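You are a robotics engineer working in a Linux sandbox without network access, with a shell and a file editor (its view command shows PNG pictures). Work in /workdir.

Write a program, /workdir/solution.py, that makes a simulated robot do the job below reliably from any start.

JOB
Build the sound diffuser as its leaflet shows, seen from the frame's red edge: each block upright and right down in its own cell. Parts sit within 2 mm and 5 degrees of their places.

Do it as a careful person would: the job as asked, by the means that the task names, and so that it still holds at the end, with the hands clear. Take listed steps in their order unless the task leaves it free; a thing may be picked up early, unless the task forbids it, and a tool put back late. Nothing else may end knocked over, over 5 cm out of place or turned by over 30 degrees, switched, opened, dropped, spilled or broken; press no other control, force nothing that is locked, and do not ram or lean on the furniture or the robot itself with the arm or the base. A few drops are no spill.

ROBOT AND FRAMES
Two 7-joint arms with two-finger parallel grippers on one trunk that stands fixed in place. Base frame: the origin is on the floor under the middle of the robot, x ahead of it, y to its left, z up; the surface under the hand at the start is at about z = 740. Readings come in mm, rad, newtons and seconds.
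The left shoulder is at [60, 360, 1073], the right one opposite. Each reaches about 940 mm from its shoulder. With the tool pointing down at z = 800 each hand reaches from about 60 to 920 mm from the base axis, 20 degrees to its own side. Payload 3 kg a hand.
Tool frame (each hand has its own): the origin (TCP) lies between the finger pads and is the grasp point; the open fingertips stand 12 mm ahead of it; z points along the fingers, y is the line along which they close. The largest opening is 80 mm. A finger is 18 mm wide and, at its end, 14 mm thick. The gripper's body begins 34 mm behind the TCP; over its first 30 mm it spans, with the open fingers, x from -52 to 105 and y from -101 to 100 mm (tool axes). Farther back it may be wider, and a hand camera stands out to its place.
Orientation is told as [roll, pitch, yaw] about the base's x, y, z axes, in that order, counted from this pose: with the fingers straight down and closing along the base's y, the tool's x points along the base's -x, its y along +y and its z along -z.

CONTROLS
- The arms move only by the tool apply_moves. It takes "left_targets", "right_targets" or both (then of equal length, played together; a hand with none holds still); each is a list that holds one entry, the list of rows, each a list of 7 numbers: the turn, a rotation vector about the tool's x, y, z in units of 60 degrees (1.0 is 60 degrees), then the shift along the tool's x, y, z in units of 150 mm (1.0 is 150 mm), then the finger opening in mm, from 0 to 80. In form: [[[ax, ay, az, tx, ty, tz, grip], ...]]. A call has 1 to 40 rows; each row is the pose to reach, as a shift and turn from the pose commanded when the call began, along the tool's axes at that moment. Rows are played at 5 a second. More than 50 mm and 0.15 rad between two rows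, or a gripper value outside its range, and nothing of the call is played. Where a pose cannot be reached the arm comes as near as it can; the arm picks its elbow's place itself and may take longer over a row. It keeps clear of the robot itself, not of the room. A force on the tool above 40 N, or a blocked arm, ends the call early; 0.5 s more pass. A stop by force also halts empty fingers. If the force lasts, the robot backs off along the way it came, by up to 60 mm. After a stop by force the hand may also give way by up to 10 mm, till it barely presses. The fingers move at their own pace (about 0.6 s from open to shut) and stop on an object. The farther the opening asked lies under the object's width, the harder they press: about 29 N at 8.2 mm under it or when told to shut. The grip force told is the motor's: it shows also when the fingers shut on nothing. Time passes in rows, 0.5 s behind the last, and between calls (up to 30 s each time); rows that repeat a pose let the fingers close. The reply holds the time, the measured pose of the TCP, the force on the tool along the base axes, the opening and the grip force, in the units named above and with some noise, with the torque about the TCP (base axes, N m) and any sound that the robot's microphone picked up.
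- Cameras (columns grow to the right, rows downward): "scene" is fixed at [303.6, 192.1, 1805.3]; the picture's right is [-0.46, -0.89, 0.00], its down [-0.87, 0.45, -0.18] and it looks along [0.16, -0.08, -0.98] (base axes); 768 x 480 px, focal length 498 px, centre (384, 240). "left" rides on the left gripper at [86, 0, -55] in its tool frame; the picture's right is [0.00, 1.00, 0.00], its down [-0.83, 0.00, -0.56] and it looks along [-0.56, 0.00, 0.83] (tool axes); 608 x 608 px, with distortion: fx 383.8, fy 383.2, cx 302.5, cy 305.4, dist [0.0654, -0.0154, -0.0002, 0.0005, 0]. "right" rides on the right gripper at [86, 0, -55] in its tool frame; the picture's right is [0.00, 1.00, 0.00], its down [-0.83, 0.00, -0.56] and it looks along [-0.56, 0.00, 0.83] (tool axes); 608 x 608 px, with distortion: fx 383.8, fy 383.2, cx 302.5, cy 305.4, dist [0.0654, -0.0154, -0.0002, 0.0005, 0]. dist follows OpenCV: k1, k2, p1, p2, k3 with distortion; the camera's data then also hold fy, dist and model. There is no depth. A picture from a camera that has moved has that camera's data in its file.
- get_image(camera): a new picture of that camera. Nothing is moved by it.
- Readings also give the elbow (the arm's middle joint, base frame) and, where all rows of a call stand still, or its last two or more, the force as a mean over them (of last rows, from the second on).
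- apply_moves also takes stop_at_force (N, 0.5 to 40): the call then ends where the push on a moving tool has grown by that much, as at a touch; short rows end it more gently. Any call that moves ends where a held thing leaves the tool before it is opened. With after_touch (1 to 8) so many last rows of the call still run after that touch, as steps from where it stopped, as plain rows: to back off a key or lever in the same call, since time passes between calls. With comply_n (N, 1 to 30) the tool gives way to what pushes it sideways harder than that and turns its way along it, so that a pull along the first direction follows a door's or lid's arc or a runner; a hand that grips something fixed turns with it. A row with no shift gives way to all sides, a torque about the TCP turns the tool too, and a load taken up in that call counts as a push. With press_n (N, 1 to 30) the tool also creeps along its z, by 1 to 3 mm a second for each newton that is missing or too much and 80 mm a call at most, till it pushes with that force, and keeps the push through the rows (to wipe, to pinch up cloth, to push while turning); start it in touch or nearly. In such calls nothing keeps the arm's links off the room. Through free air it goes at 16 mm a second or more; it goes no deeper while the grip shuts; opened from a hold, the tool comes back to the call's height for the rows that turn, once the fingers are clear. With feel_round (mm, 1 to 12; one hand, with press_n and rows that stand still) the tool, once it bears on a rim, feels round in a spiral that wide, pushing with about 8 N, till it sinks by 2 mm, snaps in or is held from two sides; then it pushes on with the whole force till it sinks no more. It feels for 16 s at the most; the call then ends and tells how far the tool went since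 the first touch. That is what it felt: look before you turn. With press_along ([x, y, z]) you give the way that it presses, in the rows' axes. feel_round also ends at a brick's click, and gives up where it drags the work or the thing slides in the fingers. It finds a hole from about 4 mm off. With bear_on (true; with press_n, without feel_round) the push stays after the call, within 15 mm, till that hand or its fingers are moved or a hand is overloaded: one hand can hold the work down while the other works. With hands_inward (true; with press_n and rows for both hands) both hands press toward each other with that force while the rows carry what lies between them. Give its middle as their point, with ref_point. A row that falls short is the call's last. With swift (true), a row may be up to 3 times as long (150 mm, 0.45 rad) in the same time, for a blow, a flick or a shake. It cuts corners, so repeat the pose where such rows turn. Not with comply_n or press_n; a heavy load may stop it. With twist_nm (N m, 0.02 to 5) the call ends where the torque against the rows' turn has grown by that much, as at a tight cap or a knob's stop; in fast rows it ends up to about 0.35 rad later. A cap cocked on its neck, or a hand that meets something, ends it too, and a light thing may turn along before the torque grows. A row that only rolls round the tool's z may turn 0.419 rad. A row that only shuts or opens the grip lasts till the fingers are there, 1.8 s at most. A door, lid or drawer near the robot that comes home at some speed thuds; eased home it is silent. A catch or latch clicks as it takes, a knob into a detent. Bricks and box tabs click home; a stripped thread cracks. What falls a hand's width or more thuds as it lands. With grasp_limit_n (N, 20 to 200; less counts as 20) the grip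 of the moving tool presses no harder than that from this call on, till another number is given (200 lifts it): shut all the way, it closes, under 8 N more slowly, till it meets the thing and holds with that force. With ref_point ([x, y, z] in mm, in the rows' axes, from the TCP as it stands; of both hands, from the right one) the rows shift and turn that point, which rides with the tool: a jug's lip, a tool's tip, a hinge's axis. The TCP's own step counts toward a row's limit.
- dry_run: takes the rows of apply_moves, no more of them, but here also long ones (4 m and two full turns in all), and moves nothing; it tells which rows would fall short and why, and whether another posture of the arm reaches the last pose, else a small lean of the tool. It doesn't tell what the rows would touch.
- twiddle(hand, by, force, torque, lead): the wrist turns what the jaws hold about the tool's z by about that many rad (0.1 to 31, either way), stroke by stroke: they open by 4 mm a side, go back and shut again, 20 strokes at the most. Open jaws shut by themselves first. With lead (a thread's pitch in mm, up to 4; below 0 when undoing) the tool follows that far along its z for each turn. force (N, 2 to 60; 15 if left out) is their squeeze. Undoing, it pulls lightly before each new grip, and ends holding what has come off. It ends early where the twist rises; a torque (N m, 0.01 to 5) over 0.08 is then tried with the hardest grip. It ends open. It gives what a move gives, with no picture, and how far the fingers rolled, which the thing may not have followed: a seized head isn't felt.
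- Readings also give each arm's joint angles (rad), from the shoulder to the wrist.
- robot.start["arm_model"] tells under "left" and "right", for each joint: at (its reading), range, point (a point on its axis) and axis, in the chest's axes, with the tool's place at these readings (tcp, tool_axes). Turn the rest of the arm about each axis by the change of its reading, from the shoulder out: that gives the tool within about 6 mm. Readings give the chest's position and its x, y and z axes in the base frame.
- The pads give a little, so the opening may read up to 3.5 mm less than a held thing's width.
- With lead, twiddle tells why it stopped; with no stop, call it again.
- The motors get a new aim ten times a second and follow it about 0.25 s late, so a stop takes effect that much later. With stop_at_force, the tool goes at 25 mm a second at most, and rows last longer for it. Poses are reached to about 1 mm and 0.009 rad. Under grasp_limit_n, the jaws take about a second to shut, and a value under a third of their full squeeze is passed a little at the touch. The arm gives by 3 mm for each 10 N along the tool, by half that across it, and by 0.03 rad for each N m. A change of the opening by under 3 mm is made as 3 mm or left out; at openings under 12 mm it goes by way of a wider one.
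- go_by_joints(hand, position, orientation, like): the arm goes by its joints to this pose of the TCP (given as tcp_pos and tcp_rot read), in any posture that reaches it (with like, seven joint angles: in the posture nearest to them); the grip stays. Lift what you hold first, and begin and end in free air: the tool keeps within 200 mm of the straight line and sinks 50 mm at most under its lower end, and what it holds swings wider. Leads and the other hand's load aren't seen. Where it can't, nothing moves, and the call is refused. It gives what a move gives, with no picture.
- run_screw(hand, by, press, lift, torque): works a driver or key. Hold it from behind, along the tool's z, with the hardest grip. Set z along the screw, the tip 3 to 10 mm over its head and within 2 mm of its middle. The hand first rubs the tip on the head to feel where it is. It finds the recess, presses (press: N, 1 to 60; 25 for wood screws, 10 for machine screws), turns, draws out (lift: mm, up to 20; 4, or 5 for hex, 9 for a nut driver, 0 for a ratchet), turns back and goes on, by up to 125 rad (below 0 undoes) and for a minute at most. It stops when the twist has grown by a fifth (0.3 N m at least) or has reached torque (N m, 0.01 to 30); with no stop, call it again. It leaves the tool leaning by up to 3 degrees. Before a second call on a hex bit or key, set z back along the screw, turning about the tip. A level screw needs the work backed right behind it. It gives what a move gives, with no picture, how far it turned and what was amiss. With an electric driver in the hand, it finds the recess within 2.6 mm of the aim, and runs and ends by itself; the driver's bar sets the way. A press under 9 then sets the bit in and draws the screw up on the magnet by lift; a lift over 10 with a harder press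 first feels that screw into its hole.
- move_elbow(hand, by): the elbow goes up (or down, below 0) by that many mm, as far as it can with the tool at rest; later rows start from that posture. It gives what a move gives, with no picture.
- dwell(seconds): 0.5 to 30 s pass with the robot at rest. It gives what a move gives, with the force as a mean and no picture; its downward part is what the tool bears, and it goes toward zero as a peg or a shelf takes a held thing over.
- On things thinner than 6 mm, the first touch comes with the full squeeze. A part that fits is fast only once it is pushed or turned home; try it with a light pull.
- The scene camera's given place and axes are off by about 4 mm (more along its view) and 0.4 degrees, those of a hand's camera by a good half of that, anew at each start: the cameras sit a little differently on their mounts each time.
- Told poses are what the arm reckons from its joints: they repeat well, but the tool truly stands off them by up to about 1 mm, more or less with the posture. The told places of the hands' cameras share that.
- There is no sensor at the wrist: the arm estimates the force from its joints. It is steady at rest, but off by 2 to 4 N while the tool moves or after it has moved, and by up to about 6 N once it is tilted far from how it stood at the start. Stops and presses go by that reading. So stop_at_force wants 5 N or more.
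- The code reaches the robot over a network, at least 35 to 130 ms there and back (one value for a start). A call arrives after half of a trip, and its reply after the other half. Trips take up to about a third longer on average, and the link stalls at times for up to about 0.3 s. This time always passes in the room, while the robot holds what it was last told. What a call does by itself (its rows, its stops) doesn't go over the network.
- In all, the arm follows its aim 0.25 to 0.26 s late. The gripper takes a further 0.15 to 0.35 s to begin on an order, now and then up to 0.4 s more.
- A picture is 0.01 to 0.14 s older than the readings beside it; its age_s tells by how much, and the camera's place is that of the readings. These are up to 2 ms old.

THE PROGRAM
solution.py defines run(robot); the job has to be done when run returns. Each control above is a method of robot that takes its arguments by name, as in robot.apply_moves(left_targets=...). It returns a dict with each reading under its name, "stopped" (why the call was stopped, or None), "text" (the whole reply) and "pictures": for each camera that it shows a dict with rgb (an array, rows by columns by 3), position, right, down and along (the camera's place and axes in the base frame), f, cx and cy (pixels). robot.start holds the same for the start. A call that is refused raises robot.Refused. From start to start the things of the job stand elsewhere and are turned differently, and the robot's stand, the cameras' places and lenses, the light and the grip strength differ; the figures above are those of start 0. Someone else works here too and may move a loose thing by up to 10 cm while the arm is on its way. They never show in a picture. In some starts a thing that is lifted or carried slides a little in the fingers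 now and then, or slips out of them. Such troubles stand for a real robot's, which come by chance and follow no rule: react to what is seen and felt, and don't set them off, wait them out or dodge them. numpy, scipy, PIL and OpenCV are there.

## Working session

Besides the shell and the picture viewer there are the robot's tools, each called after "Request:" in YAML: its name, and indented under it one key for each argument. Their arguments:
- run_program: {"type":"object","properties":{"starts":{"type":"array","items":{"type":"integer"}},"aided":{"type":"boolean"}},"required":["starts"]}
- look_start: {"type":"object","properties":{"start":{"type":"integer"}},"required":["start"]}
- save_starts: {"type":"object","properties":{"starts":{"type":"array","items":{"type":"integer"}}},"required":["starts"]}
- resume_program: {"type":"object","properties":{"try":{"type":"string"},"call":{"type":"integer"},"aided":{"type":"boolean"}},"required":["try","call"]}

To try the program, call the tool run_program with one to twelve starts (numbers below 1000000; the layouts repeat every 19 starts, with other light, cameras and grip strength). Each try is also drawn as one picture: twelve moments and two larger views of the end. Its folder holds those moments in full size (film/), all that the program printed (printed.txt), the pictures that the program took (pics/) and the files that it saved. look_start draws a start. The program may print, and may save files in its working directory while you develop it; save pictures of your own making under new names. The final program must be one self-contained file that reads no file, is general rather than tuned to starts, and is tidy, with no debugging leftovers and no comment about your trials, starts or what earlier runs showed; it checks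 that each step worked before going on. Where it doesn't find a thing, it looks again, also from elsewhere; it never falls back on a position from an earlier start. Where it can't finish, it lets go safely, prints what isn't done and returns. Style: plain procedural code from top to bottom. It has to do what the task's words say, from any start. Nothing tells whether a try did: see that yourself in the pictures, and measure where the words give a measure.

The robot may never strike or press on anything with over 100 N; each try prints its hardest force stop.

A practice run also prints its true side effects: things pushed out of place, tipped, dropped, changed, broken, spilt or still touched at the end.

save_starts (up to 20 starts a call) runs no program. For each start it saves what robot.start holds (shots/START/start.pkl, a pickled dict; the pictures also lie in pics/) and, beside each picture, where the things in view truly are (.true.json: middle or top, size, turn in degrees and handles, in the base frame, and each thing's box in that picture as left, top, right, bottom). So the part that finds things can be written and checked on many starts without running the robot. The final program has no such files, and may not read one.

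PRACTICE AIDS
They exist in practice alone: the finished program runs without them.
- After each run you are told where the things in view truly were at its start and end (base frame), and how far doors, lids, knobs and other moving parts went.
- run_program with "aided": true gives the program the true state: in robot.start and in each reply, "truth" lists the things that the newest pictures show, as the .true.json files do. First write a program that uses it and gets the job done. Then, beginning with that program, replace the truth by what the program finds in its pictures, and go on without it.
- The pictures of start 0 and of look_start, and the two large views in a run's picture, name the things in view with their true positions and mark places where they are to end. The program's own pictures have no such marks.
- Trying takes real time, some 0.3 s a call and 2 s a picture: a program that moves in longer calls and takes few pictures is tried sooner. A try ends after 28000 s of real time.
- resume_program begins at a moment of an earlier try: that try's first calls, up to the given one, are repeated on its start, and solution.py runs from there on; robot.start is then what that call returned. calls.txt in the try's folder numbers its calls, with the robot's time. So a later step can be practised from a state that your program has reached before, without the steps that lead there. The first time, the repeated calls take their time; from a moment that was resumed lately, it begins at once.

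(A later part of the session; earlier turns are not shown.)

```bash
cd /workdir; cat src/d_leaflet.py src/e_scene.py
```

```text
# ---------------------------------------------------------------- the leaflet

def plan_in_outline(view, corners):
    """Reads the plan inside four corners, the first two at the ends of the red edge. Gives it, or None."""
    own = FRAME_HALF * [[-1, 1], [-1, -1], [1, -1], [1, 1]]
    corner_rays = rays_through(view, corners)
    homography = cv2.getPerspectiveTransform(np.float32(own), np.float32(corner_rays[:, :2]))

    def colours(points):
        rays = np.c_[points[:, :2], np.ones(len(points))] @ homography.T
        return sample(view["log"], project(view, 100 * rays / rays[:, 2:], np.eye(4)))

    strip = colours(np.array([[RIM / 2 - FRAME_HALF[0], y] for y in range(-35, 36, 5)]))
    patch = plane_grid((-11, -11), (12, 12), 0.0, 5.5).reshape(-1, 3)
    shares = np.array([colour_shares(colours(cell_middle(cell) + patch)).mean(0) for cell in CELLS])
    ranked = np.sort(shares, 1)
    if np.median(strip[:, 0] - strip[:, 1]) < 0.45 or (ranked[:, -1] - ranked[:, -2]).min() < 0.3:
        return None
    plan = {cell: list(HEIGHT)[k] for cell, k in zip(CELLS, shares.argmax(1))}
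    rays = unit(corner_rays @ view["camera"][:3, :3].T)
    return (plan, view["camera"][:3, 3], rays) if set(plan.values()) == set(HEIGHT) else None


def plan_in_view(view):
    """Finds the leaflet's plan as a coloured or dark quadrangle on paper. Gives its colours, the eye and the corners' rays."""
    smooth = cv2.GaussianBlur(view["log"], (0, 0), 0.7)
    warm = smooth[..., 0] - smooth[..., 2]
    dark = cv2.morphologyEx(smooth[..., 2], cv2.MORPH_BLACKHAT, np.ones((121, 121), np.uint8))
    for ink, opening in itertools.product((warm > 0.55, warm > 0.45, warm > 0.65, dark > 0.35, dark > 0.5, dark > 0.7), (1, 3)):
        ink = cv2.morphologyEx(np.uint8(ink), cv2.MORPH_OPEN, np.ones((opening, opening), np.uint8))
        for contour in cv2.findContours(ink, cv2.RETR_LIST, cv2.CHAIN_APPROX_SIMPLE)[0]:
            if cv2.contourArea(contour) < 2500:
                continue
            hull = cv2.convexHull(contour, clockwise=True)
            corners = cv2.approxPolyDP(hull, 0.02 * cv2.arcLength(hull, True), True).reshape(-1, 2).astype(np.float32)
            if len(corners) == 4 and cv2.contourArea(contour) > 0.9 * cv2.contourArea(hull):
                for first in range(4):
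                    reading = plan_in_outline(view, np.roll(corners, first, 0))
                    if reading:
                        return reading
    return None


def leaflet_box(first, second):
    """A wide slab behind the leaflet's face, from the plan's corners in two views."""
    corners = []
    for ray_a, ray_b in zip(first[2], second[2]):
        lengths = np.linalg.lstsq(np.c_[ray_a, -ray_b], second[1] - first[1], rcond=None)[0]
        corners.append(first[1] + lengths[0] * ray_a)
    across = unit((corners[0] + corners[3] - corners[1] - corners[2]) * [1, 1, 0])
    normal = unit(np.cross(corners[2] + corners[3] - corners[0] - corners[1], across))
    face = pose(np.mean(corners, 0), np.c_[np.cross(across, normal), across, normal])
    return face @ pose([100, 0, -40]), np.array([180.0, 450.0, 46.0])


# ---------------------------------------------------------------- getting to know the table

def calibrate_hand(job, hand, frame):
    """Looks at the frame from close by and calibrates the hand's camera on it. Gives the frame's pose, or None."""
    side = HANDS[hand]
    views = [look_at(job, hand, apply(frame, [0, side * y, 0]), away, pitch, -side * yaw)
             for y, away, pitch, yaw in ((20, 250, 20, 0), (40, 230, 5, 50), (20, 250, 8, -25), (30, 240, -8, 10))]
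    frame, mount, share = calibrate(views, frame, job["mount"][hand])
    log(job, "calibrated", hand, frame[:3, 3], Rotation.from_matrix(frame[:3, :3]).as_rotvec(degrees=True), share)  #DBG
    if share < 0.6:
        return None
    job["mount"][hand] = mount
    job["cast"][hand] = job["cast"][hand] + colour_cast([{**view, "camera": view["tool"] @ mount} for view in views], frame)
    return frame


def find_frame(job):
    """Looks for the frame from one place after another and measures it with each hand. Tells whether that worked."""
    for hand, x, y in (("right", 560, -110), ("left", 560, 110), ("right", 680, -200), ("right", 450, -150),
                       ("right", 560, -350), ("left", 600, 330), ("right", 600, -30)):
        rough = spot_frame(look_at(job, hand, np.array([x, y, TABLE_Z + 30]), 380, 12, 0))
        frames = [None] if rough is None else [calibrate_hand(job, each, rough) for each in HANDS]
        if all(frame is not None for frame in frames):
            job["frame"] = pose((frames[0][:3, 3] + frames[1][:3, 3]) / 2, turn("z", heading(frames[0][:3, 0] + frames[1][:3, 0])))
            for each, frame in zip(HANDS, frames):
                job["correction"][each] = job["frame"] @ np.linalg.inv(frame)
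                job["aim"][each] = job["correction"][each] @ job["aim"][each]
            return True
    return False


def read_leaflet(job):
    """Reads the plan till two views from different places agree. Notes the plan and where the leaflet stands."""
    readings = []
    for pitch, y in itertools.product((0, 10, -8), (-110, -30, -190, 50, 130, 220)):
        hand = "left" if apply(job["frame"], [0, y, 0])[1] > 30 else "right"
        reading = plan_in_view(look_at(job, hand, apply(job["frame"], [130, y, 10]), 290, pitch, 0))
        log(job, "leaflet", hand, y, pitch, reading and "".join(reading[0][cell][:2] for cell in CELLS))  #DBG
        if reading is None:
            continue
        for earlier in readings:
            if earlier[0] == reading[0] and np.linalg.norm(earlier[1] - reading[1]) > 55:
                job["plan"] = reading[0]
                job["fixtures"].append(leaflet_box(earlier, reading))
                return True
        readings.append(reading)
    return False


def measure_mat(job, views):
    """The mat's front edge and its two sides in the frame's axes: how far its colour runs on from the frame."""
    grid = plane_grid((-400, -500), (-FRAME_HALF[0] - 10, 501), -FRAME_HEIGHT, 4.0)
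    points = apply(job["frame"], grid)
    logs = np.array([np.where(hidden(view, points, [])[..., None], np.nan, sample(view["log"], project(view, points))) for view in views])
    hues = logs - logs.mean(-1, keepdims=True)
    middle = grid.shape[1] // 2
    mat_hue = np.nanmedian(hues[:, -12:, middle - 25:middle + 25].reshape(-1, 3), 0)
    is_mat = (np.linalg.norm(hues - mat_hue, axis=-1) < 0.15).any(0)
    depth = np.cumprod(is_mat[::-1, middle - 30:middle + 30].mean(1) > 0.4).sum()
    across = is_mat[-max(depth, 1):].mean(0) > 0.3
    right, left = np.cumprod(across[middle::-1]).sum(), np.cumprod(across[middle:]).sum()
    return grid[-1, 0, 0] + 2 - 4 * depth, 2.0 - 4 * right, 4 * left - 2.0


def note_fixtures(job, views):
    """Notes the table, the mat and the frame as boxes, and keeps the hands off what lies beside the mat."""
    frame = job["frame"]
    front, right, left = job["mat"] = measure_mat(job, views)
    table, mat = -FRAME_HEIGHT - MAT_THICKNESS, -FRAME_HEIGHT
    job["ground"] = [box_between(frame, (-900, -900, table - 100), (900, 900, table)),
                     box_between(frame, (front, right, table), (FRAME_HALF[0] + 30, left, mat)),
                     box_between(frame, (*-FRAME_HALF, mat), (*FRAME_HALF, 0))]
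    job["fixtures"] += [box_between(frame, (front - 10, edge + side * 30, table), (300, side * 900, table + 50))
                        for edge, side in ((right, -1), (left, 1))]
    log(job, "mat", job["mat"])  #DBG


def cell_pose(frame, cell, colour):
    return frame @ pose(cell_middle(cell) + (HEIGHT[colour] / 2 - CELL_DEPTH) * UP)


def cell_of(job, block):
    """The cell in which the block stands upright and right down, or None."""
    for cell in CELLS:
        if distance(block["pose"], cell_pose(job["frame"], cell, block["colour"])) < 4 and lean(block["pose"]) < 4:
            return cell
    return None


def is_built_in(job, block):
    return job["plan"].get(cell_of(job, block)) == block["colour"]


def open_cells(job):
    built = [cell_of(job, block) for block in job["blocks"] if is_built_in(job, block)]
    return [cell for cell in CELLS if cell not in built]


def other_boxes(job, block):
    return [box_of(other) for other in job["blocks"] if other is not block]


def hiding_boxes(job, block):
    """What may hide a part of the block: the other blocks and the frame."""
    return other_boxes(job, block) + job["ground"][2:]


def missing(job, colour):
    return list(job["plan"].values()).count(colour) - sum(block["colour"] == colour for block in job["blocks"])


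def forget(job, block):
    job["blocks"] = [other for other in job["blocks"] if other is not block]


def settled(job, matrix, colour):
    """The pose with a face flat on the table, the mat or the frame, or None if the block doesn't rest that way."""
    axis = np.abs(matrix[2, :3]).argmax()
    up = matrix[:3, axis] * np.sign(matrix[2, axis])
    levels = job["frame"][2, 3] - np.array([0, CELL_DEPTH, FRAME_HEIGHT, FRAME_HEIGHT + MAT_THICKNESS])
    offsets = levels + half_size(colour)[axis] - matrix[2, 3]
    offset = offsets[np.abs(offsets).argmin()]
    if up[2] < np.cos(np.radians(4)) or abs(offset) > 3:
        return None
    return pose(matrix[:3, 3] + offset * UP, Rotation.from_rotvec(np.cross(up, UP)).as_matrix() @ matrix[:3, :3])


def refit(job, block, views, reaches=(6, 4, 2.5, 2)):
    """The block as the views have it, with its "share" of fitting edges, less what it lacks of its colour.

    A block that rests flat is kept flat.
    """
    colour, others = block["colour"], hiding_boxes(job, block)
    start, spread = settled(job, block["pose"], colour), [4, 4, 4, 0.15, 0.15, 0.15]
    if start is None:
        start = block["pose"]
    else:
        vertical = np.abs(start[2, :3]) > 0.7
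        spread = np.r_[np.where(vertical, 0.05, 5), np.where(vertical, 0.2, 0.001)]
    matrix, share = fit_box(views, start, half_size(colour), others, spread, reaches)
    seen = {"colour": colour, "pose": matrix}
    return {**seen, "share": share - max(0.6 - (colour_share(views, seen, others) or 0), 0)}


def is_near_cube(block):
    return abs(HEIGHT[block["colour"]] - SIDE) < 5


def look_closely(job, target, pitch, yaws):
    """A view of the target with the hand, the distance and the yaw that are easiest and clear of the fixtures."""
    def awkwardness(choice):
        hand, *aspect = choice
        tool = outlook(job, hand, *aspect)
        is_clear = clearance(hand_and_load(tool, OPEN, []), job["fixtures"]) > 20
        return not is_clear, min(strain(job, hand, tool), 100) + 2 * (hand != job["hand"]) + aspect[1] / 20

    return look_at(job, *min(itertools.product(HANDS, [target], (220, 300, 380), [pitch], yaws), key=awkwardness))


def look_from_above(job, block):
    """Looks straight down on a block to confirm it, and to see which way up a near cube is. Tells whether it is there."""
    view = look_closely(job, block["pose"][:3, 3], PLUMB, (0, -50, 50, -100, 100))
    seen = refit(job, block, [view])
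    if is_near_cube(block):
        axis = short_axis(view, *box_of(seen), hiding_boxes(job, block))
        seen = refit(job, {**block, "pose": seen["pose"] @ pose(rotation=np.roll(np.eye(3), 2 - axis, 1))}, [view])
    log(job, "  above", show(seen), seen["pose"][:3, 3] - block["pose"][:3, 3])  #DBG
    if seen["share"] > 0.55 and is_near_cube(block):
        block["pose"] = seen["pose"]
    return seen["share"] > 0.55


def is_possible(job, block):
    """Whether the block rests on something without being inside it. It may dip into the frame if it leans or is in a cell."""
    *floors, frame = job["ground"]
    to_solids, to_frame = clearance([box_of(block)], floors + other_boxes(job, block)), clearance([box_of(block)], [frame])
    in_cell = any(distance(block["pose"], cell_pose(job["frame"], cell, block["colour"])) < 4 for cell in CELLS)
    may_dip = in_cell or settled(job, block["pose"], block["colour"]) is None
    return to_solids > -3 and to_frame > -3 - CELL_DEPTH * may_dip and min(to_solids, to_frame) < 4


def new_blocks(job, views, hull, low, colour, any_stance):
    """Fitted guesses for blocks of this colour: upright ones on the mat or the table, or ones in any stance anywhere."""
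    half, others, count = half_size(colour), hiding_boxes(job, None), missing(job, colour) + 3
    if any_stance:
        stances = [turn("zyz", [spin, tilt, yaw]) for tilt in range(0, 91, 15) for spin in (0, 30, 60)
                   for yaw in np.linspace(0, 360, int(24 * np.sin(np.radians(tilt))) + 1, endpoint=False)]
        guesses = [matrix for guess in hull_guesses(hull, low, colour, stances, None, count)
                   for matrix in snap_to_edges(views, {"colour": colour, "pose": guess}, others)]
        guesses += [cell_pose(job["frame"], cell, colour) for cell in open_cells(job)]
        spread = [5, 5, 5, 0.2, 0.2, 0.2]
    else:
        stances = [turn("z", yaw) for yaw in np.arange(0, 90, 7.5)]
        floors = job["frame"][2, 3] - FRAME_HEIGHT - np.array([0, MAT_THICKNESS])
        guesses = [guess for floor in floors for guess in hull_guesses(hull, low, colour, stances, [floor + half[2]], count)]
        spread = [5, 5, 0.5, 0.01, 0.01, 0.2]
    fitted = [fit_box(views, guess, half, others, spread, (8, 6, 4, 2.5))[0] for guess in guesses]
    return [refit(job, {"colour": colour, "pose": matrix}, views, (3, 2)) for matrix in fitted]


def update_blocks(job, views):
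    """Drops the blocks that are no longer where they were, and adds those that the views show anew."""
    for block in list(job["blocks"]):
        if is_built_in(job, block):
            share = colour_share(views, block, hiding_boxes(job, block))
            if share is not None and share < 0.4:
                log(job, "  seated block gone", show(block), share)  #DBG
                forget(job, block)
            continue
        block.update(refit(job, block, views))
        if block["share"] < 0.6:
            forget(job, block)
    low, high = job["frame"][:3, 3] + [-330, -440, -30], job["frame"][:3, 3] + [170, 440, 150]
    refuted = []
    for any_stance, least_share in ((False, SURE), (False, 0.6), (True, 0.55)):
        colours = [colour for colour in HEIGHT if missing(job, colour) > 0]
        if not colours:
            break
        hull = colour_hull(views, low, high, job["blocks"])
        found = [block for colour in colours for block in new_blocks(job, views, hull, low, colour, any_stance)]
        for block in sorted(found, key=lambda block: (is_near_cube(block), -block["share"])):
            if (block["share"] < least_share or missing(job, block["colour"]) <= 0 or not is_possible(job, block)
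                    or any(distance(block["pose"], place) < 5 and angle_between(block["pose"], place) < 10 for place in refuted)):
                continue
            if (block["share"] >= SURE and not is_near_cube(block)) or look_from_above(job, block):
                job["blocks"].append(block)
                log(job, "  found", show(block), any_stance)  #DBG
            else:
                refuted.append(block["pose"])


def survey(job):
    """Looks where a block was lost, then over the table from both sides, and from other places while one is missing."""
    lost_at = job.pop("lost at", None)
    views = [] if lost_at is None else [look_closely(job, np.r_[lost_at[:2], job["frame"][2, 3]], pitch, yaws)
                                        for pitch, yaws in ((0, (50, 75)), (PLUMB, (0, -50, 50)), (0, (-50, -75)))]
    for outlooks in (((-120, 90, 400, 18, 0), (-150, 220, 400, 23, 0), (-20, 290, 400, 12, 0)),
                     ((-200, 60, 300, 25, 30), (-180, 280, 300, 5, -30), (20, 200, 300, 25, 20), (10, 40, 280, 25, 0)),
                     ((-110, 170, 280, 25, -20), (-240, 320, 330, 20, 20), (60, 320, 330, 25, -20), (70, 90, 330, 10, 30))):
        for hand in sorted(HANDS, key=lambda hand: hand != job["hand"]):
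            side = HANDS[hand]
            views += [look_at(job, hand, apply(job["frame"], [x, side * y, -FRAME_HEIGHT]), away, pitch, -side * yaw)
                      for x, y, away, pitch, yaw in outlooks]
        if not job["ground"]:
            note_fixtures(job, views)
        keep_state(job, "survey", len(views))  #DBG
        update_blocks(job, views)
        log(job, "survey", len(views), {colour: missing(job, colour) for colour in HEIGHT})  #DBG
        if len(job["blocks"]) == len(CELLS):
            break
```

```bash
cd /workdir; cat src/f_plan.py
```

```text
# ---------------------------------------------------------------- choosing what to move, and how

def has_fallen(job, block):
    """Whether the block lies, leans, or stands on or in the frame where it doesn't belong."""
    is_raised = lowest(box_of(block)) > job["frame"][2, 3] - FRAME_HEIGHT + 4
    return not is_built_in(job, block) and (lean(block["pose"]) > 4 or is_raised)


def grasps_for(job, block):
    """Poses of the tool in the block's own axes, and what speaks against each. A fallen block may be taken anywhere."""
    top = HEIGHT[block["colour"]] / 2
    holds = [(tilt, 0, top - depth) for tilt in (0, -8, 8, -15, 15, -30, 30) for depth in (11, 7, 2)]
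    sides = [turn("xz", [end, side]) for end in (0, 180) for side in range(0, 360, 90)]
    if has_fallen(job, block):
        holds += itertools.product(range(-105, 106, 15), (-19, -14, -7, 0, 7, 14, 19), {top - 4, top - 11, max(top - 33, 0), 0})
        sides = Rotation.create_group("O").as_matrix() if is_near_cube(block) else sides
    tools = np.array([pose([x, 0, z], turn("y", tilt) @ TOOL_DOWN) for tilt, x, z in holds])
    pads = tools[:, :3, 3] + 2 * tools[:, :3, 2]
    insets = np.minimum(SIDE / 2 - np.abs(pads[:, 0]), top - np.abs(pads[:, 2]))
    costs = np.maximum(13 - insets, 0) ** 2 / 10 + 6 * np.maximum(4 - insets, 0)
    return np.concatenate([pose(rotation=side) @ tools[insets > 1] for side in sides]), np.tile(costs[insets > 1], len(sides))


def strain(job, hand, tools):
    """How awkward each pose of the tool is for the arm; infinite where it is out of the question."""
    side = HANDS[hand]
    stretches = np.array([stretch(job, hand, pose(height * UP) @ tools) for height in (0, 70, 140)])
    longest, shortest = stretches.max(0), stretches.min(0)
    yaw, tilt = yaw_of(tools), np.degrees(np.arccos(np.clip(-tools[..., 2, 2], -1, 1)))
    twist = side * (heading(tools[..., :3, 3] - job["shoulder"][hand]) - yaw)
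    cost = np.abs(yaw) / 50 + tilt / 6 + np.maximum(longest - 640, 0) / 10 + np.maximum(230 - shortest, 0) / 5
    for failed in job["failed"]:
        cost = cost + 15 * (distance(tools, failed) < 12) * (np.abs(tools - failed)[..., :3, :3].max((-1, -2)) < 0.15)
    possible = ((tilt < 65) & (np.abs(tools[..., 2, 1]) < 0.6) & (twist > -105) & (twist < 150) & (np.abs(yaw) < 150)
                & (longest < FULL_STRETCH) & (shortest > 205) & (side * tools[..., 1, 3] > -360))
    return np.where(possible, cost, np.inf)


def swept(boxes, direction):
    """The boxes, again and again on their way up in that direction."""
    return [(shifted(box, height * direction), half) for height in (0, 15, 35, 70, 120) for box, half in boxes]


def blockers(job, block, place, grasp, margin=2.0):
    """The ids of the blocks that keep the hand from getting down to the block at that place and up again with it.

    None if something else is in the way.
    """
    tool, box = place @ grasp, (place, half_size(block["colour"]))
    hand = hand_and_load(tool, AJAR, [])
    fixtures = [fixture for fixture in job["fixtures"] if clearance([box], [fixture]) > -15]
    if clearance(hand, [box] + job["ground"]) < margin or clearance(swept(body_boxes(tool), way_up(tool)), fixtures) < margin:
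        return None
    boxes = other_boxes(job, None)
    allowed = -2.0 + np.minimum(gaps_to([box], boxes), 0) * (place is block["pose"])
    in_the_way = (gaps_to(swept(hand, way_up(tool)), boxes) < margin) | (gaps_to(swept([box], UP), boxes) < allowed)
    return frozenset(id(other) for other in itertools.compress(job["blocks"], in_the_way) if other is not block)


def is_in_reach(job, hand, block, grasp, goal):
    """Asks the robot whether the arm can follow the whole way from where it is, by the block, to the goal."""
    make_room_for(job, hand)
    start, take, leave = job["aim"][hand], block["pose"] @ grasp, goal @ grasp
    way = route(job, start, take, []) + [take] + route(job, take, leave, []) + [leave]
    reply = job["robot"].dry_run(**{hand + "_targets": [[row_for(np.linalg.inv(start) @ tool, AJAR) for tool in way]]})
    if "short" in reply["text"]: log(job, "dry run", hand, take[:3, 3], leave[:3, 3], reply["text"][:200])  #DBG
    return "fall short" not in reply["text"]


def transfers_for(job, wishes):
    """The ways to bring a block to one of its goals, easiest first, from wishes of (block, goals, their costs).

    Each is given as (hand, block, grasp, goal), with the blocks that bar it; a barred way only if no fewer bar an easier one.
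    """
    corners = np.concatenate([apply(box, body_points(half, 0)) for box, half in hand_and_load(np.eye(4), AJAR, [])])
    options = []
    for (block, goals, goal_costs), hand in itertools.product(wishes, HANDS):
        grasps, grasp_costs = grasps_for(job, block)
        taking = grasp_costs + strain(job, hand, block["pose"] @ grasps) + (hand != job["hand"])
        for k in np.flatnonzero(np.isfinite(taking)):
            tools = goals @ grasps[k]
            is_above_mat = (tools[:, 2, :3] @ corners.T).min(1) + tools[:, 2, 3] > job["frame"][2, 3] - FRAME_HEIGHT + 2
            costs = np.where(is_above_mat, taking[k] + goal_costs + strain(job, hand, tools), np.inf)
            options += [(costs[n], hand, block, k, grasps[k], goals[n]) for n in np.flatnonzero(np.isfinite(costs))]
    at_start, groups = {}, []
    for _, hand, block, k, grasp, goal in sorted(options, key=lambda option: option[0]):
        if (id(block), k) not in at_start:
            at_start[id(block), k] = blockers(job, block, block["pose"], grasp)
        first = at_start[id(block), k]
        if first is None or any(group <= first for group in groups):
            continue
        second = blockers(job, block, goal, grasp)
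        if second is not None and not any(group <= first | second for group in groups):
            groups += [first | second] if first | second else []
            yield (hand, block, grasp, goal), first | second


def best_transfer(job, wishes):
    """The easiest transfer that nothing bars and that the arm can follow, or None."""
    free = (transfer for transfer, group in transfers_for(job, wishes) if not group)
    return next((transfer for transfer in itertools.islice(free, 60) if is_in_reach(job, *transfer)), None)


def into_cells(job, colour):
    """Wishes for the loose blocks of a colour. Blocks and cells pair up from right to left, which suits the arms."""
    blocks = sorted((block for block in job["blocks"] if block["colour"] == colour and not is_built_in(job, block)),
                    key=lambda block: block["pose"][1, 3])
    seats = sorted((cell_pose(job["frame"], cell, colour) for cell in open_cells(job) if job["plan"][cell] == colour),
                   key=lambda seat: seat[1, 3])
    turns = [pose(rotation=turn("xz", [end, side])) for end in (0, 180) for side in range(0, 360, 90)]
    goals, ranks = np.array([seat @ each for seat in seats for each in turns]), np.repeat(range(len(seats)), len(turns))
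    return [(block, goals, 4.0 * np.abs(ranks - rank)) for rank, block in enumerate(blocks)]


def onto_mat(job, block, may_lie=False, keep_clear=()):
    """The wish to have a block upright on a roomy spot of the mat that both hands reach; with may_lie, or else lying.

    With boxes to keep clear, it is set aside: out of them, and toward the mat's sides.
    """
    front, right, left = job["mat"]
    half = half_size(block["colour"])
    own = plane_grid((front + 35, right + 35), (30, left - 30), -FRAME_HEIGHT, 30.0).reshape(-1, 3)
    spots = apply(job["frame"], own)
    taken = [box[:3, 3] for box, _ in other_boxes(job, block)] + [apply(job["frame"], cell_middle(cell)) for cell in CELLS]
    room = np.linalg.norm((spots[:, None] - taken)[..., :2], axis=-1).min(1)
    if keep_clear:
        is_clear = gaps_to(keep_clear, [(pose(spot + half[2] * UP, job["frame"][:3, :3]), half) for spot in spots]) > 8
        costs = np.where(is_clear, np.maximum(100 - room, 0) / 3 + np.maximum(240 - np.abs(own[:, 1]), 0) / 20, np.inf)
    else:
        tools = np.array([pose(spot + 100 * UP, TOOL_DOWN) for spot in spots])
        costs = (np.maximum(200 - room, 0) + np.maximum(np.max([stretch(job, hand, tools) for hand in HANDS], 0) - 560, 0)) / 8
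    costs[room < 65] = np.inf
    stances = [stance for stance in job["frame"][:3, :3] @ Rotation.create_group("O").as_matrix() if may_lie or abs(stance[2, 2]) > 0.5]
    goals = [(pose(spots[k] + (np.abs(stance[2]) @ half) * UP, stance), 5 + costs[k] + (abs(stance[2, 2]) < 0.5) * (40 + 5 * abs(stance[0, 2])))
             for k in np.argsort(costs)[:20] for stance in stances]
    return (block, *(np.array(column) for column in zip(*goals)))


def first_wishes(job, wishes, stay, keep_clear=(), depth=3):
    """The wishes, if nothing bars one of them; else the wish for the first move that clears the way; else None.

    stay holds the ids of the blocks that aren't to be set aside.
    """
    barred = []
    for transfer, group in transfers_for(job, wishes):
        if not group:
            return wishes
        if depth and not group & stay:
            barred.append((transfer, [block for block in job["blocks"] if id(block) in group]))
    barred.sort(key=lambda each: sum(1 + is_built_in(job, block) for block in each[1]))
    for (_, block, grasp, goal), group in barred[:2 * depth]:
        load = [(np.linalg.inv(grasp), half_size(block["colour"]))]
        space = [*keep_clear, *(box for tool in (block["pose"] @ grasp, goal @ grasp) for box in swept(hand_and_load(tool, AJAR, load), way_up(tool)))]
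        after, steps = job, []
        for other in sorted(group, key=lambda other: -highest(box_of(other))):
            wish = onto_mat(after, other, has_fallen(job, other), space)
            steps.append(first_wishes(after, [wish], stay | {id(block)}, space, depth - 1))
            after = {**after, "blocks": [each for each in after["blocks"] if each is not other]}
            if steps[-1] is None:
                break
        else:
            return steps[0]
    return None


def transfer_toward(job, wishes, stay):
    """A transfer that fulfils one of the wishes, or the first one that it takes to clear the way for that; or None."""
    return best_transfer(job, first_wishes(job, wishes, stay) or [])


def next_transfer(job, colour):
    """The next move toward setting in a block of this colour, or None.

    What has just fallen comes first, and only for that a block may come out of its cell again.
    """
    wishes = into_cells(job, colour)
    worn = {id(block) for block in job["blocks"] if block.get("times moved", 0) > 5}
    for block in job["blocks"]:
        if has_fallen(job, block) and not block.get("times moved", 0):
            transfer = transfer_toward(job, [onto_mat(job, block, True)] + [wish for wish in wishes if wish[0] is block], worn)
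            if transfer:
                return transfer
    stay = worn | {id(block) for block in job["blocks"] if is_built_in(job, block)}
    fallen = [block for block, _, _ in wishes if has_fallen(job, block) and id(block) not in worn]
    return (best_transfer(job, wishes)
            or transfer_toward(job, wishes + [onto_mat(job, block) for block in fallen], stay)
            or transfer_toward(job, [onto_mat(job, block, block.get("times moved", 0) < 3) for block, _, _ in wishes if block.get("times moved", 0) < 1 + 2 * has_fallen(job, block)], stay))
```

```bash
cd /workdir; cat src/g_act.py src/h_run.py; cat dev/debug.py dev/exp5.py dev/build.sh
```

```text
# ---------------------------------------------------------------- taking and setting down

def is_holding(job, hand):
    return abs(job["reading"][hand + "_grip_width"] - SIDE) < 4


def feel_to(job, hand, goals, step=20.0):
    """Moves slowly and stops at a touch. Tells whether the tool arrived without one."""
    return move(job, hand, goals, step, stop_at_force=TOUCH)


def let_go(job, hand):
    """Opens the fingers, unless they have shut on nothing, and rises clear of everything."""
    if job["reading"][hand + "_grip_width"] > 5:
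        set_grip(job, hand, AJAR)
    job["held"] = None
    move(job, hand, [raised(job["aim"][hand], [], free_level(job))])


def look_again(job, hand, block):
    """Measures a block anew from where the hand is. Tells whether it is still there, as far as can be seen."""
    view = take_view(job, hand)
    if colour_share([view], block, hiding_boxes(job, block)) is None:
        log(job, "  hidden")  #DBG
        return True
    seen = refit(job, block, [view], (10, 6, 4, 2.5, 2))
    log(job, "  look", show(seen), seen["pose"][:3, 3] - block["pose"][:3, 3])  #DBG
    if seen["share"] < 0.45:
        keep_state(job, "look", block)  #DBG
        forget(job, block)
        return False
    block.update(seen)
    return True


def take(job, hand, block, grasp):
    """Goes down to the block and grips it, looking before each step. Gives its pose in the tool's axes, or None."""
    planned = block["pose"]
    job["grip"][hand] = AJAR
    if not travel(job, hand, planned @ grasp, []):
        job["failed"].append(planned @ grasp)
        return None
    for attempt in range(5):
        if not look_again(job, hand, block) or distance(block["pose"], planned) > 8 or angle_between(block["pose"], planned) > 12:
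            return None
        tool, wanted = tool_pose(job, hand), block["pose"] @ grasp
        if attempt and distance(tool, wanted) < 1 + attempt / 2 and angle_between(tool, wanted) < 2:
            set_grip(job, hand, SHUT)
            log(job, "  grip", job["reading"][hand + "_grip_width"], job["reading"][hand + "_grip_force"], (np.linalg.inv(tool) @ wanted)[:3, 3])  #DBG
            if is_holding(job, hand):
                return pose((np.linalg.inv(tool) @ wanted)[:3, 3] * [1, 0, 1]) @ np.linalg.inv(grasp)
            break
        if not feel_to(job, hand, [wanted @ np.linalg.inv(tool) @ job["aim"][hand]]):
            job["failed"].append(wanted)
            break
    forget(job, block)
    return None


def measure_hold(job, hand, block, hold):
    """The block's pose in the tool's axes, and the view that shows it.

    The block is taken to have slid or swung in the fingers only where that fits the picture clearly better.
    """
    view, half, others = take_view(job, hand), half_size(block["colour"]), hiding_boxes(job, block)
    across, lengthwise = np.abs(hold[1, :3]) > 0.7, np.arange(3) == np.abs(hold[2, :3]).argmax()
    matrix, share = fit_box([view], view["tool"] @ hold, half, others, np.r_[np.where(lengthwise, 0.05, 1), np.where(across, 0.01, 0.005)])
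    first = share  #DBG
    for swing, sink in itertools.product((0, -6, 6, -14, 14, -25, 25, -40, 40, -55, 55), (0, 5, 10, 15)):
        guess = shifted(view["tool"] @ pose(rotation=turn("y", swing)) @ hold, -sink * UP)
        other, other_share = fit_box([view], guess, half, others, np.r_[np.where(across, 0.5, 5), np.where(across, 0.1, 0.01)], (10, 6, 4, 2.5, 2))
        if other_share - 0.12 > max(share, 0.3):
            matrix, share = other, other_share - 0.12
        if share > 0.65:
            break
    seen = np.linalg.inv(view["tool"]) @ matrix
    log(job, "  hold", first, "SLID" if share != first else "", other_share, swing, sink, seen[:3, 3] - hold[:3, 3], Rotation.from_matrix(seen[:3, :3] @ hold[:3, :3].T).as_rotvec(degrees=True))  #DBG
    return seen, view


def line_up(job, hand, block, hold, goal):
    """Brings the block's foot to where it is in the goal pose, making up for what the arm lags behind.

    Each correction ends going down, as the way into the cell does, so that the lag stays the same.
    """
    foot = [0, 0, -np.sign(goal[2, 2]) * HEIGHT[block["colour"]] / 2]
    aim = goal @ np.linalg.inv(hold)
    for _ in range(4):
        if not feel_to(job, hand, [shifted(aim, 5 * UP), aim], 3.0):
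            break
        error = (apply(goal, foot) - apply(tool_pose(job, hand) @ hold, foot)) * [1, 1, 0]
        log(job, "    line up", error)  #DBG
        if np.abs(error).max() < 0.45:
            break
        aim = shifted(aim, 0.8 * error)


def lower(job, hand, hold, goal):
    """Lowers the held block till it bears. Tells whether it is then as far down as the goal."""
    for _ in range(2):
        feel_to(job, hand, [shifted(job["aim"][hand], (goal[2, 3] - 9 - (job["aim"][hand] @ hold)[2, 3]) * UP)], 2.5)
        above = (tool_pose(job, hand) @ hold)[2, 3] - goal[2, 3]
        log(job, "  down", (tool_pose(job, hand) @ hold)[:3, 3] - goal[:3, 3], job["reading"][hand + "_ft_force"])  #DBG
        if not 2 < above < CELL_DEPTH - 3:
            break
    return above <= 2 and is_holding(job, hand)


def set_down(job, hand, block, hold, goal):
    """Carries the held block to the goal and lowers it till it rests there. Tells whether it does, and the hold.

    A block that lands on the cell's rim is lifted and tried again a little to the side.
    """
    half = half_size(block["colour"])
    in_cell = cell_of(job, {**block, "pose": goal}) is not None
    if not travel(job, hand, goal @ np.linalg.inv(hold), [(hold, half)]) or not is_holding(job, hand):
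        return False, hold
    hold, view = measure_hold(job, hand, block, hold)
    if blockers(job, block, goal, np.linalg.inv(hold), -2.0) != frozenset() or not travel(job, hand, goal @ np.linalg.inv(hold), [(hold, half)]):
        return False, hold
    rim, target = CELL_DEPTH * in_cell, goal
    for offset in SEARCH_OFFSETS if in_cell else SEARCH_OFFSETS[:2]:
        feel_to(job, hand, [shifted(target, (rim + 7) * UP) @ np.linalg.inv(hold)])
        if not is_holding(job, hand):
            break
        hold, view = measure_hold(job, hand, block, hold)
        if in_cell:
            frame, share = fit_frame(view, job["frame"], other_boxes(job, block) + [(view["tool"] @ hold, half)])
            target = frame @ np.linalg.inv(job["frame"]) @ goal if share > 0.3 else goal
            log(job, "  frame", round(share, 2), target[:3, 3] - goal[:3, 3], offset)  #DBG
            line_up(job, hand, block, hold, shifted(target, [*offset, rim + 2]))
        if not is_holding(job, hand):
            break
        if lower(job, hand, hold, target):
            return True, hold
        move(job, hand, [shifted(job["aim"][hand], 7 * UP)])
    return False, hold


def transfer_block(job, hand, block, grasp, goal):
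    """Moves one block to its goal and checks that it stands there. One that can't be set down there goes back."""
    job["hand"] = hand
    hold = take(job, hand, block, grasp)
    if hold is not None:
        job["held"], origin = block, block["pose"]
        done, hold = set_down(job, hand, block, hold, goal)
        if not done and is_holding(job, hand):
            job["failed"].append(goal @ grasp)
            goal = origin
            done, hold = set_down(job, hand, block, hold, goal)
        if not done and is_holding(job, hand):
            feel_to(job, hand, [shifted(job["aim"][hand], -200 * UP)])
        if not done:
            job["lost at"] = tool_pose(job, hand)[:3, 3]
        let_go(job, hand)
        block["pose"], block["times moved"] = goal, block.get("times moved", 0) + 1
        if not done:
            forget(job, block)
        elif look_again(job, hand, block) and is_near_cube(block) and lean(origin) > 4:
            look_from_above(job, block)
    else:
        let_go(job, hand)


# ---------------------------------------------------------------- the job

def build(job):
    """Does the leaflet's steps in their order. Gives the reason why it couldn't go on, or None."""
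    if not find_frame(job):
        return "the frame wasn't found"
    if not read_leaflet(job):
        return "the leaflet's plan couldn't be read"
    survey(job)
    just_surveyed = True
    for _ in range(4 * len(CELLS)):
        wanted = {job["plan"][cell] for cell in open_cells(job)}
        colour = next((colour for colour in HEIGHT if colour in wanted), None)
        transfer = colour and next_transfer(job, colour)
        known = len(job["blocks"])
        if transfer:
            log(job, "TRANSFER", transfer[0], show(transfer[1]), "grasp", transfer[2][:3, 3], "yaw", round(yaw_of(transfer[1]["pose"] @ transfer[2])), "tilt", round(lean(transfer[2])), "to", cell_of(job, {**transfer[1], "pose": transfer[3]}) or (transfer[3][:3, 3], round(lean(transfer[3]))), round(yaw_of(transfer[3] @ transfer[2])))  #DBG
            transfer_block(job, *transfer)
        elif just_surveyed:
            return colour and f"no {colour} block was found that a hand can take and set in"
        just_surveyed = not transfer or len(job["blocks"]) < known
        if just_surveyed:
            survey(job)
    return "too many moves failed"


def run(robot):
    job = {"robot": robot, "reading": robot.start, "hand": "left", "held": None, "plan": {},
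           "blocks": [], "ground": [], "fixtures": [], "failed": []}
    job["shoulder"] = {hand: np.add(robot.start["chest position"], robot.start["arm_model"][hand]["point"][0]) for hand in HANDS}
    job["correction"] = {hand: np.eye(4) for hand in HANDS}
    job["aim"] = {hand: tool_pose(job, hand) for hand in HANDS}
    job["grip"] = {hand: OPEN for hand in HANDS}
    job["mount"] = {hand: np.linalg.inv(job["aim"][hand]) @ camera_pose(robot.start["pictures"][hand]) for hand in HANDS}
    job["cast"] = {hand: np.zeros(3) for hand in HANDS}
    trouble = build(job)
    for hand in HANDS:
        park(job, hand)
    if trouble:
        print(f"Not finished: {trouble}. Cells still to fill, as (row from the red edge, column from the right):", open_cells(job))
    else:
        print("The diffuser is built.")


import pickle, time
np.set_printoptions(precision=1, suppress=True, linewidth=200)
def log(job, *words):
    with open("log.txt", "a") as f:
        print(f'{job["reading"]["time"]:6.1f} p{job.get("count",0):<3}', *[round(float(w), 2) if isinstance(w, float) else w for w in words], file=f)
def show(b):
    return f'{b["colour"]} {b["pose"][:3,3]} yaw {heading(b["pose"][:3,int(abs(b["pose"][2,0])>.7)])%90:.0f} lean {lean(b["pose"]):.0f} sh {b.get("share",0):.2f} {b.get("fits") if len(b.get("fits",[]))>1 else ""}'
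def keep_picture(job, hand, picture):
    job["count"] = job.get("count", 0) + 1
    small = {k: v for k, v in picture.items() if k != "rgb"}
    with open("views.pkl", "ab") as f:
        pickle.dump((job["count"], hand, small, tool_pose(job, hand), job["mount"][hand], job["reading"][hand + "_grip_width"], job["cast"][hand],
                     {k: v for k, v in job.items() if k not in ("robot", "reading")}), f)
def keep_state(job, tag, *more):
    with open("states.pkl", "ab") as f:
        pickle.dump((tag, job.get("count", 0), {k: v for k, v in job.items() if k not in ("robot", "reading")}, more), f)

_travel, _survey = travel, survey
def travel(job, hand, goal, load):
    rng = job.setdefault("rng", np.random.default_rng(int(abs(job["shoulder"]["left"][0] * 1e4 + job["cast"]["left"][0] * 1e6)) % 100000))
    if load and distance(job["aim"][hand], goal) > 120 and not job["held"].get("times moved") and not has_fallen(job, job["held"]) and job.get("drops", 0) < 7 and rng.random() < 0.35:
        job["drops"] = job.get("drops", 0) + 1
        make_room_for(job, hand)
        steps = steps_through(job["aim"][hand], route(job, job["aim"][hand], goal, load), 20.0)
        k = max(len(steps) - 2 - int(rng.integers(0, 8)), 4) if rng.random() < 0.8 else int(rng.integers(4, len(steps)))
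        part = steps[:k + 1]
        if len(part) <= 40:
            rows = [row_for(np.linalg.inv(job["aim"][hand]) @ g, SHUT if n < len(part) - 3 else 46) for n, g in enumerate(part)]
            job["reading"] = job["robot"].apply_moves(**{hand + "_targets": [rows]})
            job["aim"][hand], job["grip"][hand] = tool_pose(job, hand), 46
            log(job, "DROP", job["held"]["colour"], apply(np.linalg.inv(job["frame"]), job["aim"][hand][:3, 3]))
            return False
    return _travel(job, hand, goal, load)
_update = update_blocks
def update_blocks(job, views):
    _update(job, views)
    truth = job["robot"].get_image(camera="scene").get("truth") or []
    truth = truth["things"] if isinstance(truth, dict) else truth
    keep_state(job, "truth", truth)
    for t in truth:
        if "block" in t["name"] and min([np.linalg.norm(b["pose"][:3, 3] - t["centre"]) for b in job["blocks"]] + [99]) > 4:
            log(job, "  UNKNOWN", t["name"], t["centre"], t.get("tilt"))
#!/bin/bash
cd /workdir
if [ "$1" = final ]; then cat src/*.py | grep -v '#DBG$' > solution.py; else cat src/*.py dev/debug.py $1 > solution.py; fi
python3 -c "import ast;ast.parse(open('/workdir/solution.py').read())" && wc -l solution.py
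```

```bash
cd /workdir; cat dev/ed.py dev/common.py dev/t25.py dev/sum.py; ls runs | tail -30; df -h . | tail -1
```

```text
def sub(f,a,b):
    f='/workdir/src/'+f; s=open(f).read(); assert s.count(a)>=1,(f,a); open(f,'w').write(s.replace(a,b))
def func(f,name,new):
    import re
    f='/workdir/src/'+f; s=open(f).read(); a=s.index('def '+name+'(')
    m=re.search(r'\n\n\n(?=\S)',s[a:]); b=a+m.start()+1 if m else len(s)
    t=s[:a]+new.strip('\n')+'\n'+s[b:] if new.strip() else s[:a]+s[b+2:]
    open(f,'w').write(t)
import sys,pickle,time,glob,json,os
import numpy as np
src=''.join(open(f).read() for f in sorted(glob.glob('/workdir/src/*.py')))+open('/workdir/dev/debug.py').read()
exec(compile(src,'all','exec'))
np.set_printoptions(precision=2,suppress=True,linewidth=170)
def log(job,*w): print(*w)
def keep_state(*a): pass
def truth(start):
    T={}
    for t in json.load(open(f'/workdir/shots/{start%19}/pics/000_scene.true.json'))['things']:
        T[tuple(t['centre'])]=t
    return [(t['name'].split()[0],pose(t['centre'],turn('z',t['yaw'])),t['tilt']) for t in T.values()]
def old(start,tags=('survey',)):
    D=pickle.load(open(glob.glob(f'/workdir/runs/00[56]_start{start}/pics.pkl')[0],'rb'))
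    cast={h:colour_cast([make_view(p,tool,D[h][1],80,[0,0,0]) for tag,hh,p,tool,_ in D['pics'] if tag=='cal' and hh==h],D[h][0]) for h in HANDS}
    return D,[make_view(p,D['right'][0]@np.linalg.inv(D[h][0])@tool,D[h][1],80,cast[h]) for tag,h,p,tool,_ in D['pics'] if tag in tags]
def records(path):
    out=[]
    with open(path,'rb') as f:
        while True:
            try: out.append(pickle.load(f))
            except EOFError: return out
class Run:
    def __init__(s,name):
        s.dir=glob.glob(f'/workdir/runs/{name}')[0]; s.rec={r[0]:r for r in records(s.dir+'/views.pkl')}
        s.files=[f for f in sorted(glob.glob(s.dir+'/pics/*.png'),key=lambda f:int(os.path.basename(f).split('_')[0])) if not os.path.basename(f).startswith('000') and 'scene' not in f]
        s.states=records(s.dir+'/states.pkl') if os.path.exists(s.dir+'/states.pkl') else []
    def view(s,n):
        _,h,p,tool,mount,w,cast,_=s.rec[n]
        return make_view({**p,'rgb':cv2.imread(s.files[n-1])[:,:,::-1]},tool,mount,w,cast)
    def job(s,n): return s.rec[n][7]
def draw(v,blocks,gamma=.7):
    im=(255*(np.clip(v['rgb'],0,255)/255)**gamma).astype(np.uint8)[:,:,::-1].copy()
    for b in blocks:
        o,_,_=box_edges(*box_of(b),v['camera'][:3,3],2)
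        for u in project(v,apply(b['pose'],o)): cv2.circle(im,tuple(np.round(u).astype(int).tolist()),0,(0,255,255),-1)
    return im
# offline any-stance search on saved survey states
from common import *
import common
for a in sys.argv[1:]:
    name,n=a.split(':'); R=Run(name); tag,n,job,more=[s for s in R.states if s[0]=='survey' and s[1]>=int(n)][0]
    ns=[k for k in sorted(R.rec) if k<=n][-more[0]:]; V=[R.view(k) for k in ns]
    low, high = job["frame"][:3, 3] + [-330, -440, -30], job["frame"][:3, 3] + [170, 440, 180]
    t=time.time(); hull=colour_hull(V,low,high,job['blocks']); t1=time.time()
    for c in HEIGHT:
        if missing(job,c)>0:
            B=sorted(new_blocks(job,V,hull,low,c,True),key=lambda b:-b['share']); out=[]
            for b in B:
                if all(distance(b['pose'],o['pose'])>3 or abs(b['share']-o['share'])>.1 for o in out): out.append(b)
            print(a,len(V),c,'%.0f+%.0fs'%(t1-t,time.time()-t1),*['%s l%.0f %.2f%s |'%(b['pose'][:3,3].round().astype(int),lean(b['pose']),b['share'],'' if is_possible(job,b) else 'X') for b in out[:3]],flush=True)
import sys,glob,re
for d in sorted(glob.glob('/workdir/runs/'+sys.argv[1]+'*'),key=lambda d:(d.split('_')[0],int(d.split('start')[1]))):
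    L=open(d+'/log.txt').read().split('\n'); out=[]; nt=0; nd=0; miss=0; first=True
    for l in L:
        t=l.split()[0] if l else ''; s=re.sub(r'\s+',' ',l)
        if 'TRANSFER' in l:
            nt+=1; first=False; cur=s
            if 'to (array' in l or 'lean 0 ' not in l: out.append(re.sub(r' sh .*grasp',' g',s).replace('TRANSFER ','T ').replace('array','')[:150])
        elif ' down [' in l:
            z=float(re.findall(r'down \[(.*?)\]',l)[0].split()[2]); nd+=1; miss+=z>2
        elif 'survey' in l:
            if not first or ' 6 ' not in l: out.append(s.replace("'",'')[:70])
        elif 'found' in l and (not first or l.endswith('True')): out.append(s[:100])
        elif 'gone' in l or 'DROP' in l or 'UNKNOWN' in l: out.append(s[:110])
        elif 'move ended' in l and 'force on the tool changed' not in l: out.append(s[:140])
        elif 'SLID' in l and float(l.split()[3])<.7: out.append(s[:90])
        elif ' look ' in l:
            sh=float(re.findall(r'sh ([-\d.]+)',l)[0])
            if sh<.6: out.append(s[:110])
        elif ' grip ' in l and abs(float(l.split()[3])-38)>2: out.append(s)
        elif ' frame ' in l and float(l.split()[3])<.4: out.append(s[:70])
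    print('==',d.split('/')[-1],'transfers',nt,'downs',nd,'rim',miss)
    for o in out: print('   ',o)
013_start5
014_start0
014_start1
014_start2
014_start4
014_start6
014_start8
015_start0
016_start0
016_start10
016_start11
016_start3
016_start7
016_start9
017_start0
017_start19
017_start2
017_start3
017_start7
017_start9
018_start0
018_start12
018_start13
018_start14
018_start15
018_start7
019_start12
019_start16
019_start17
019_start18
/dev/vda        252G  3.7G   78G   5% /
```

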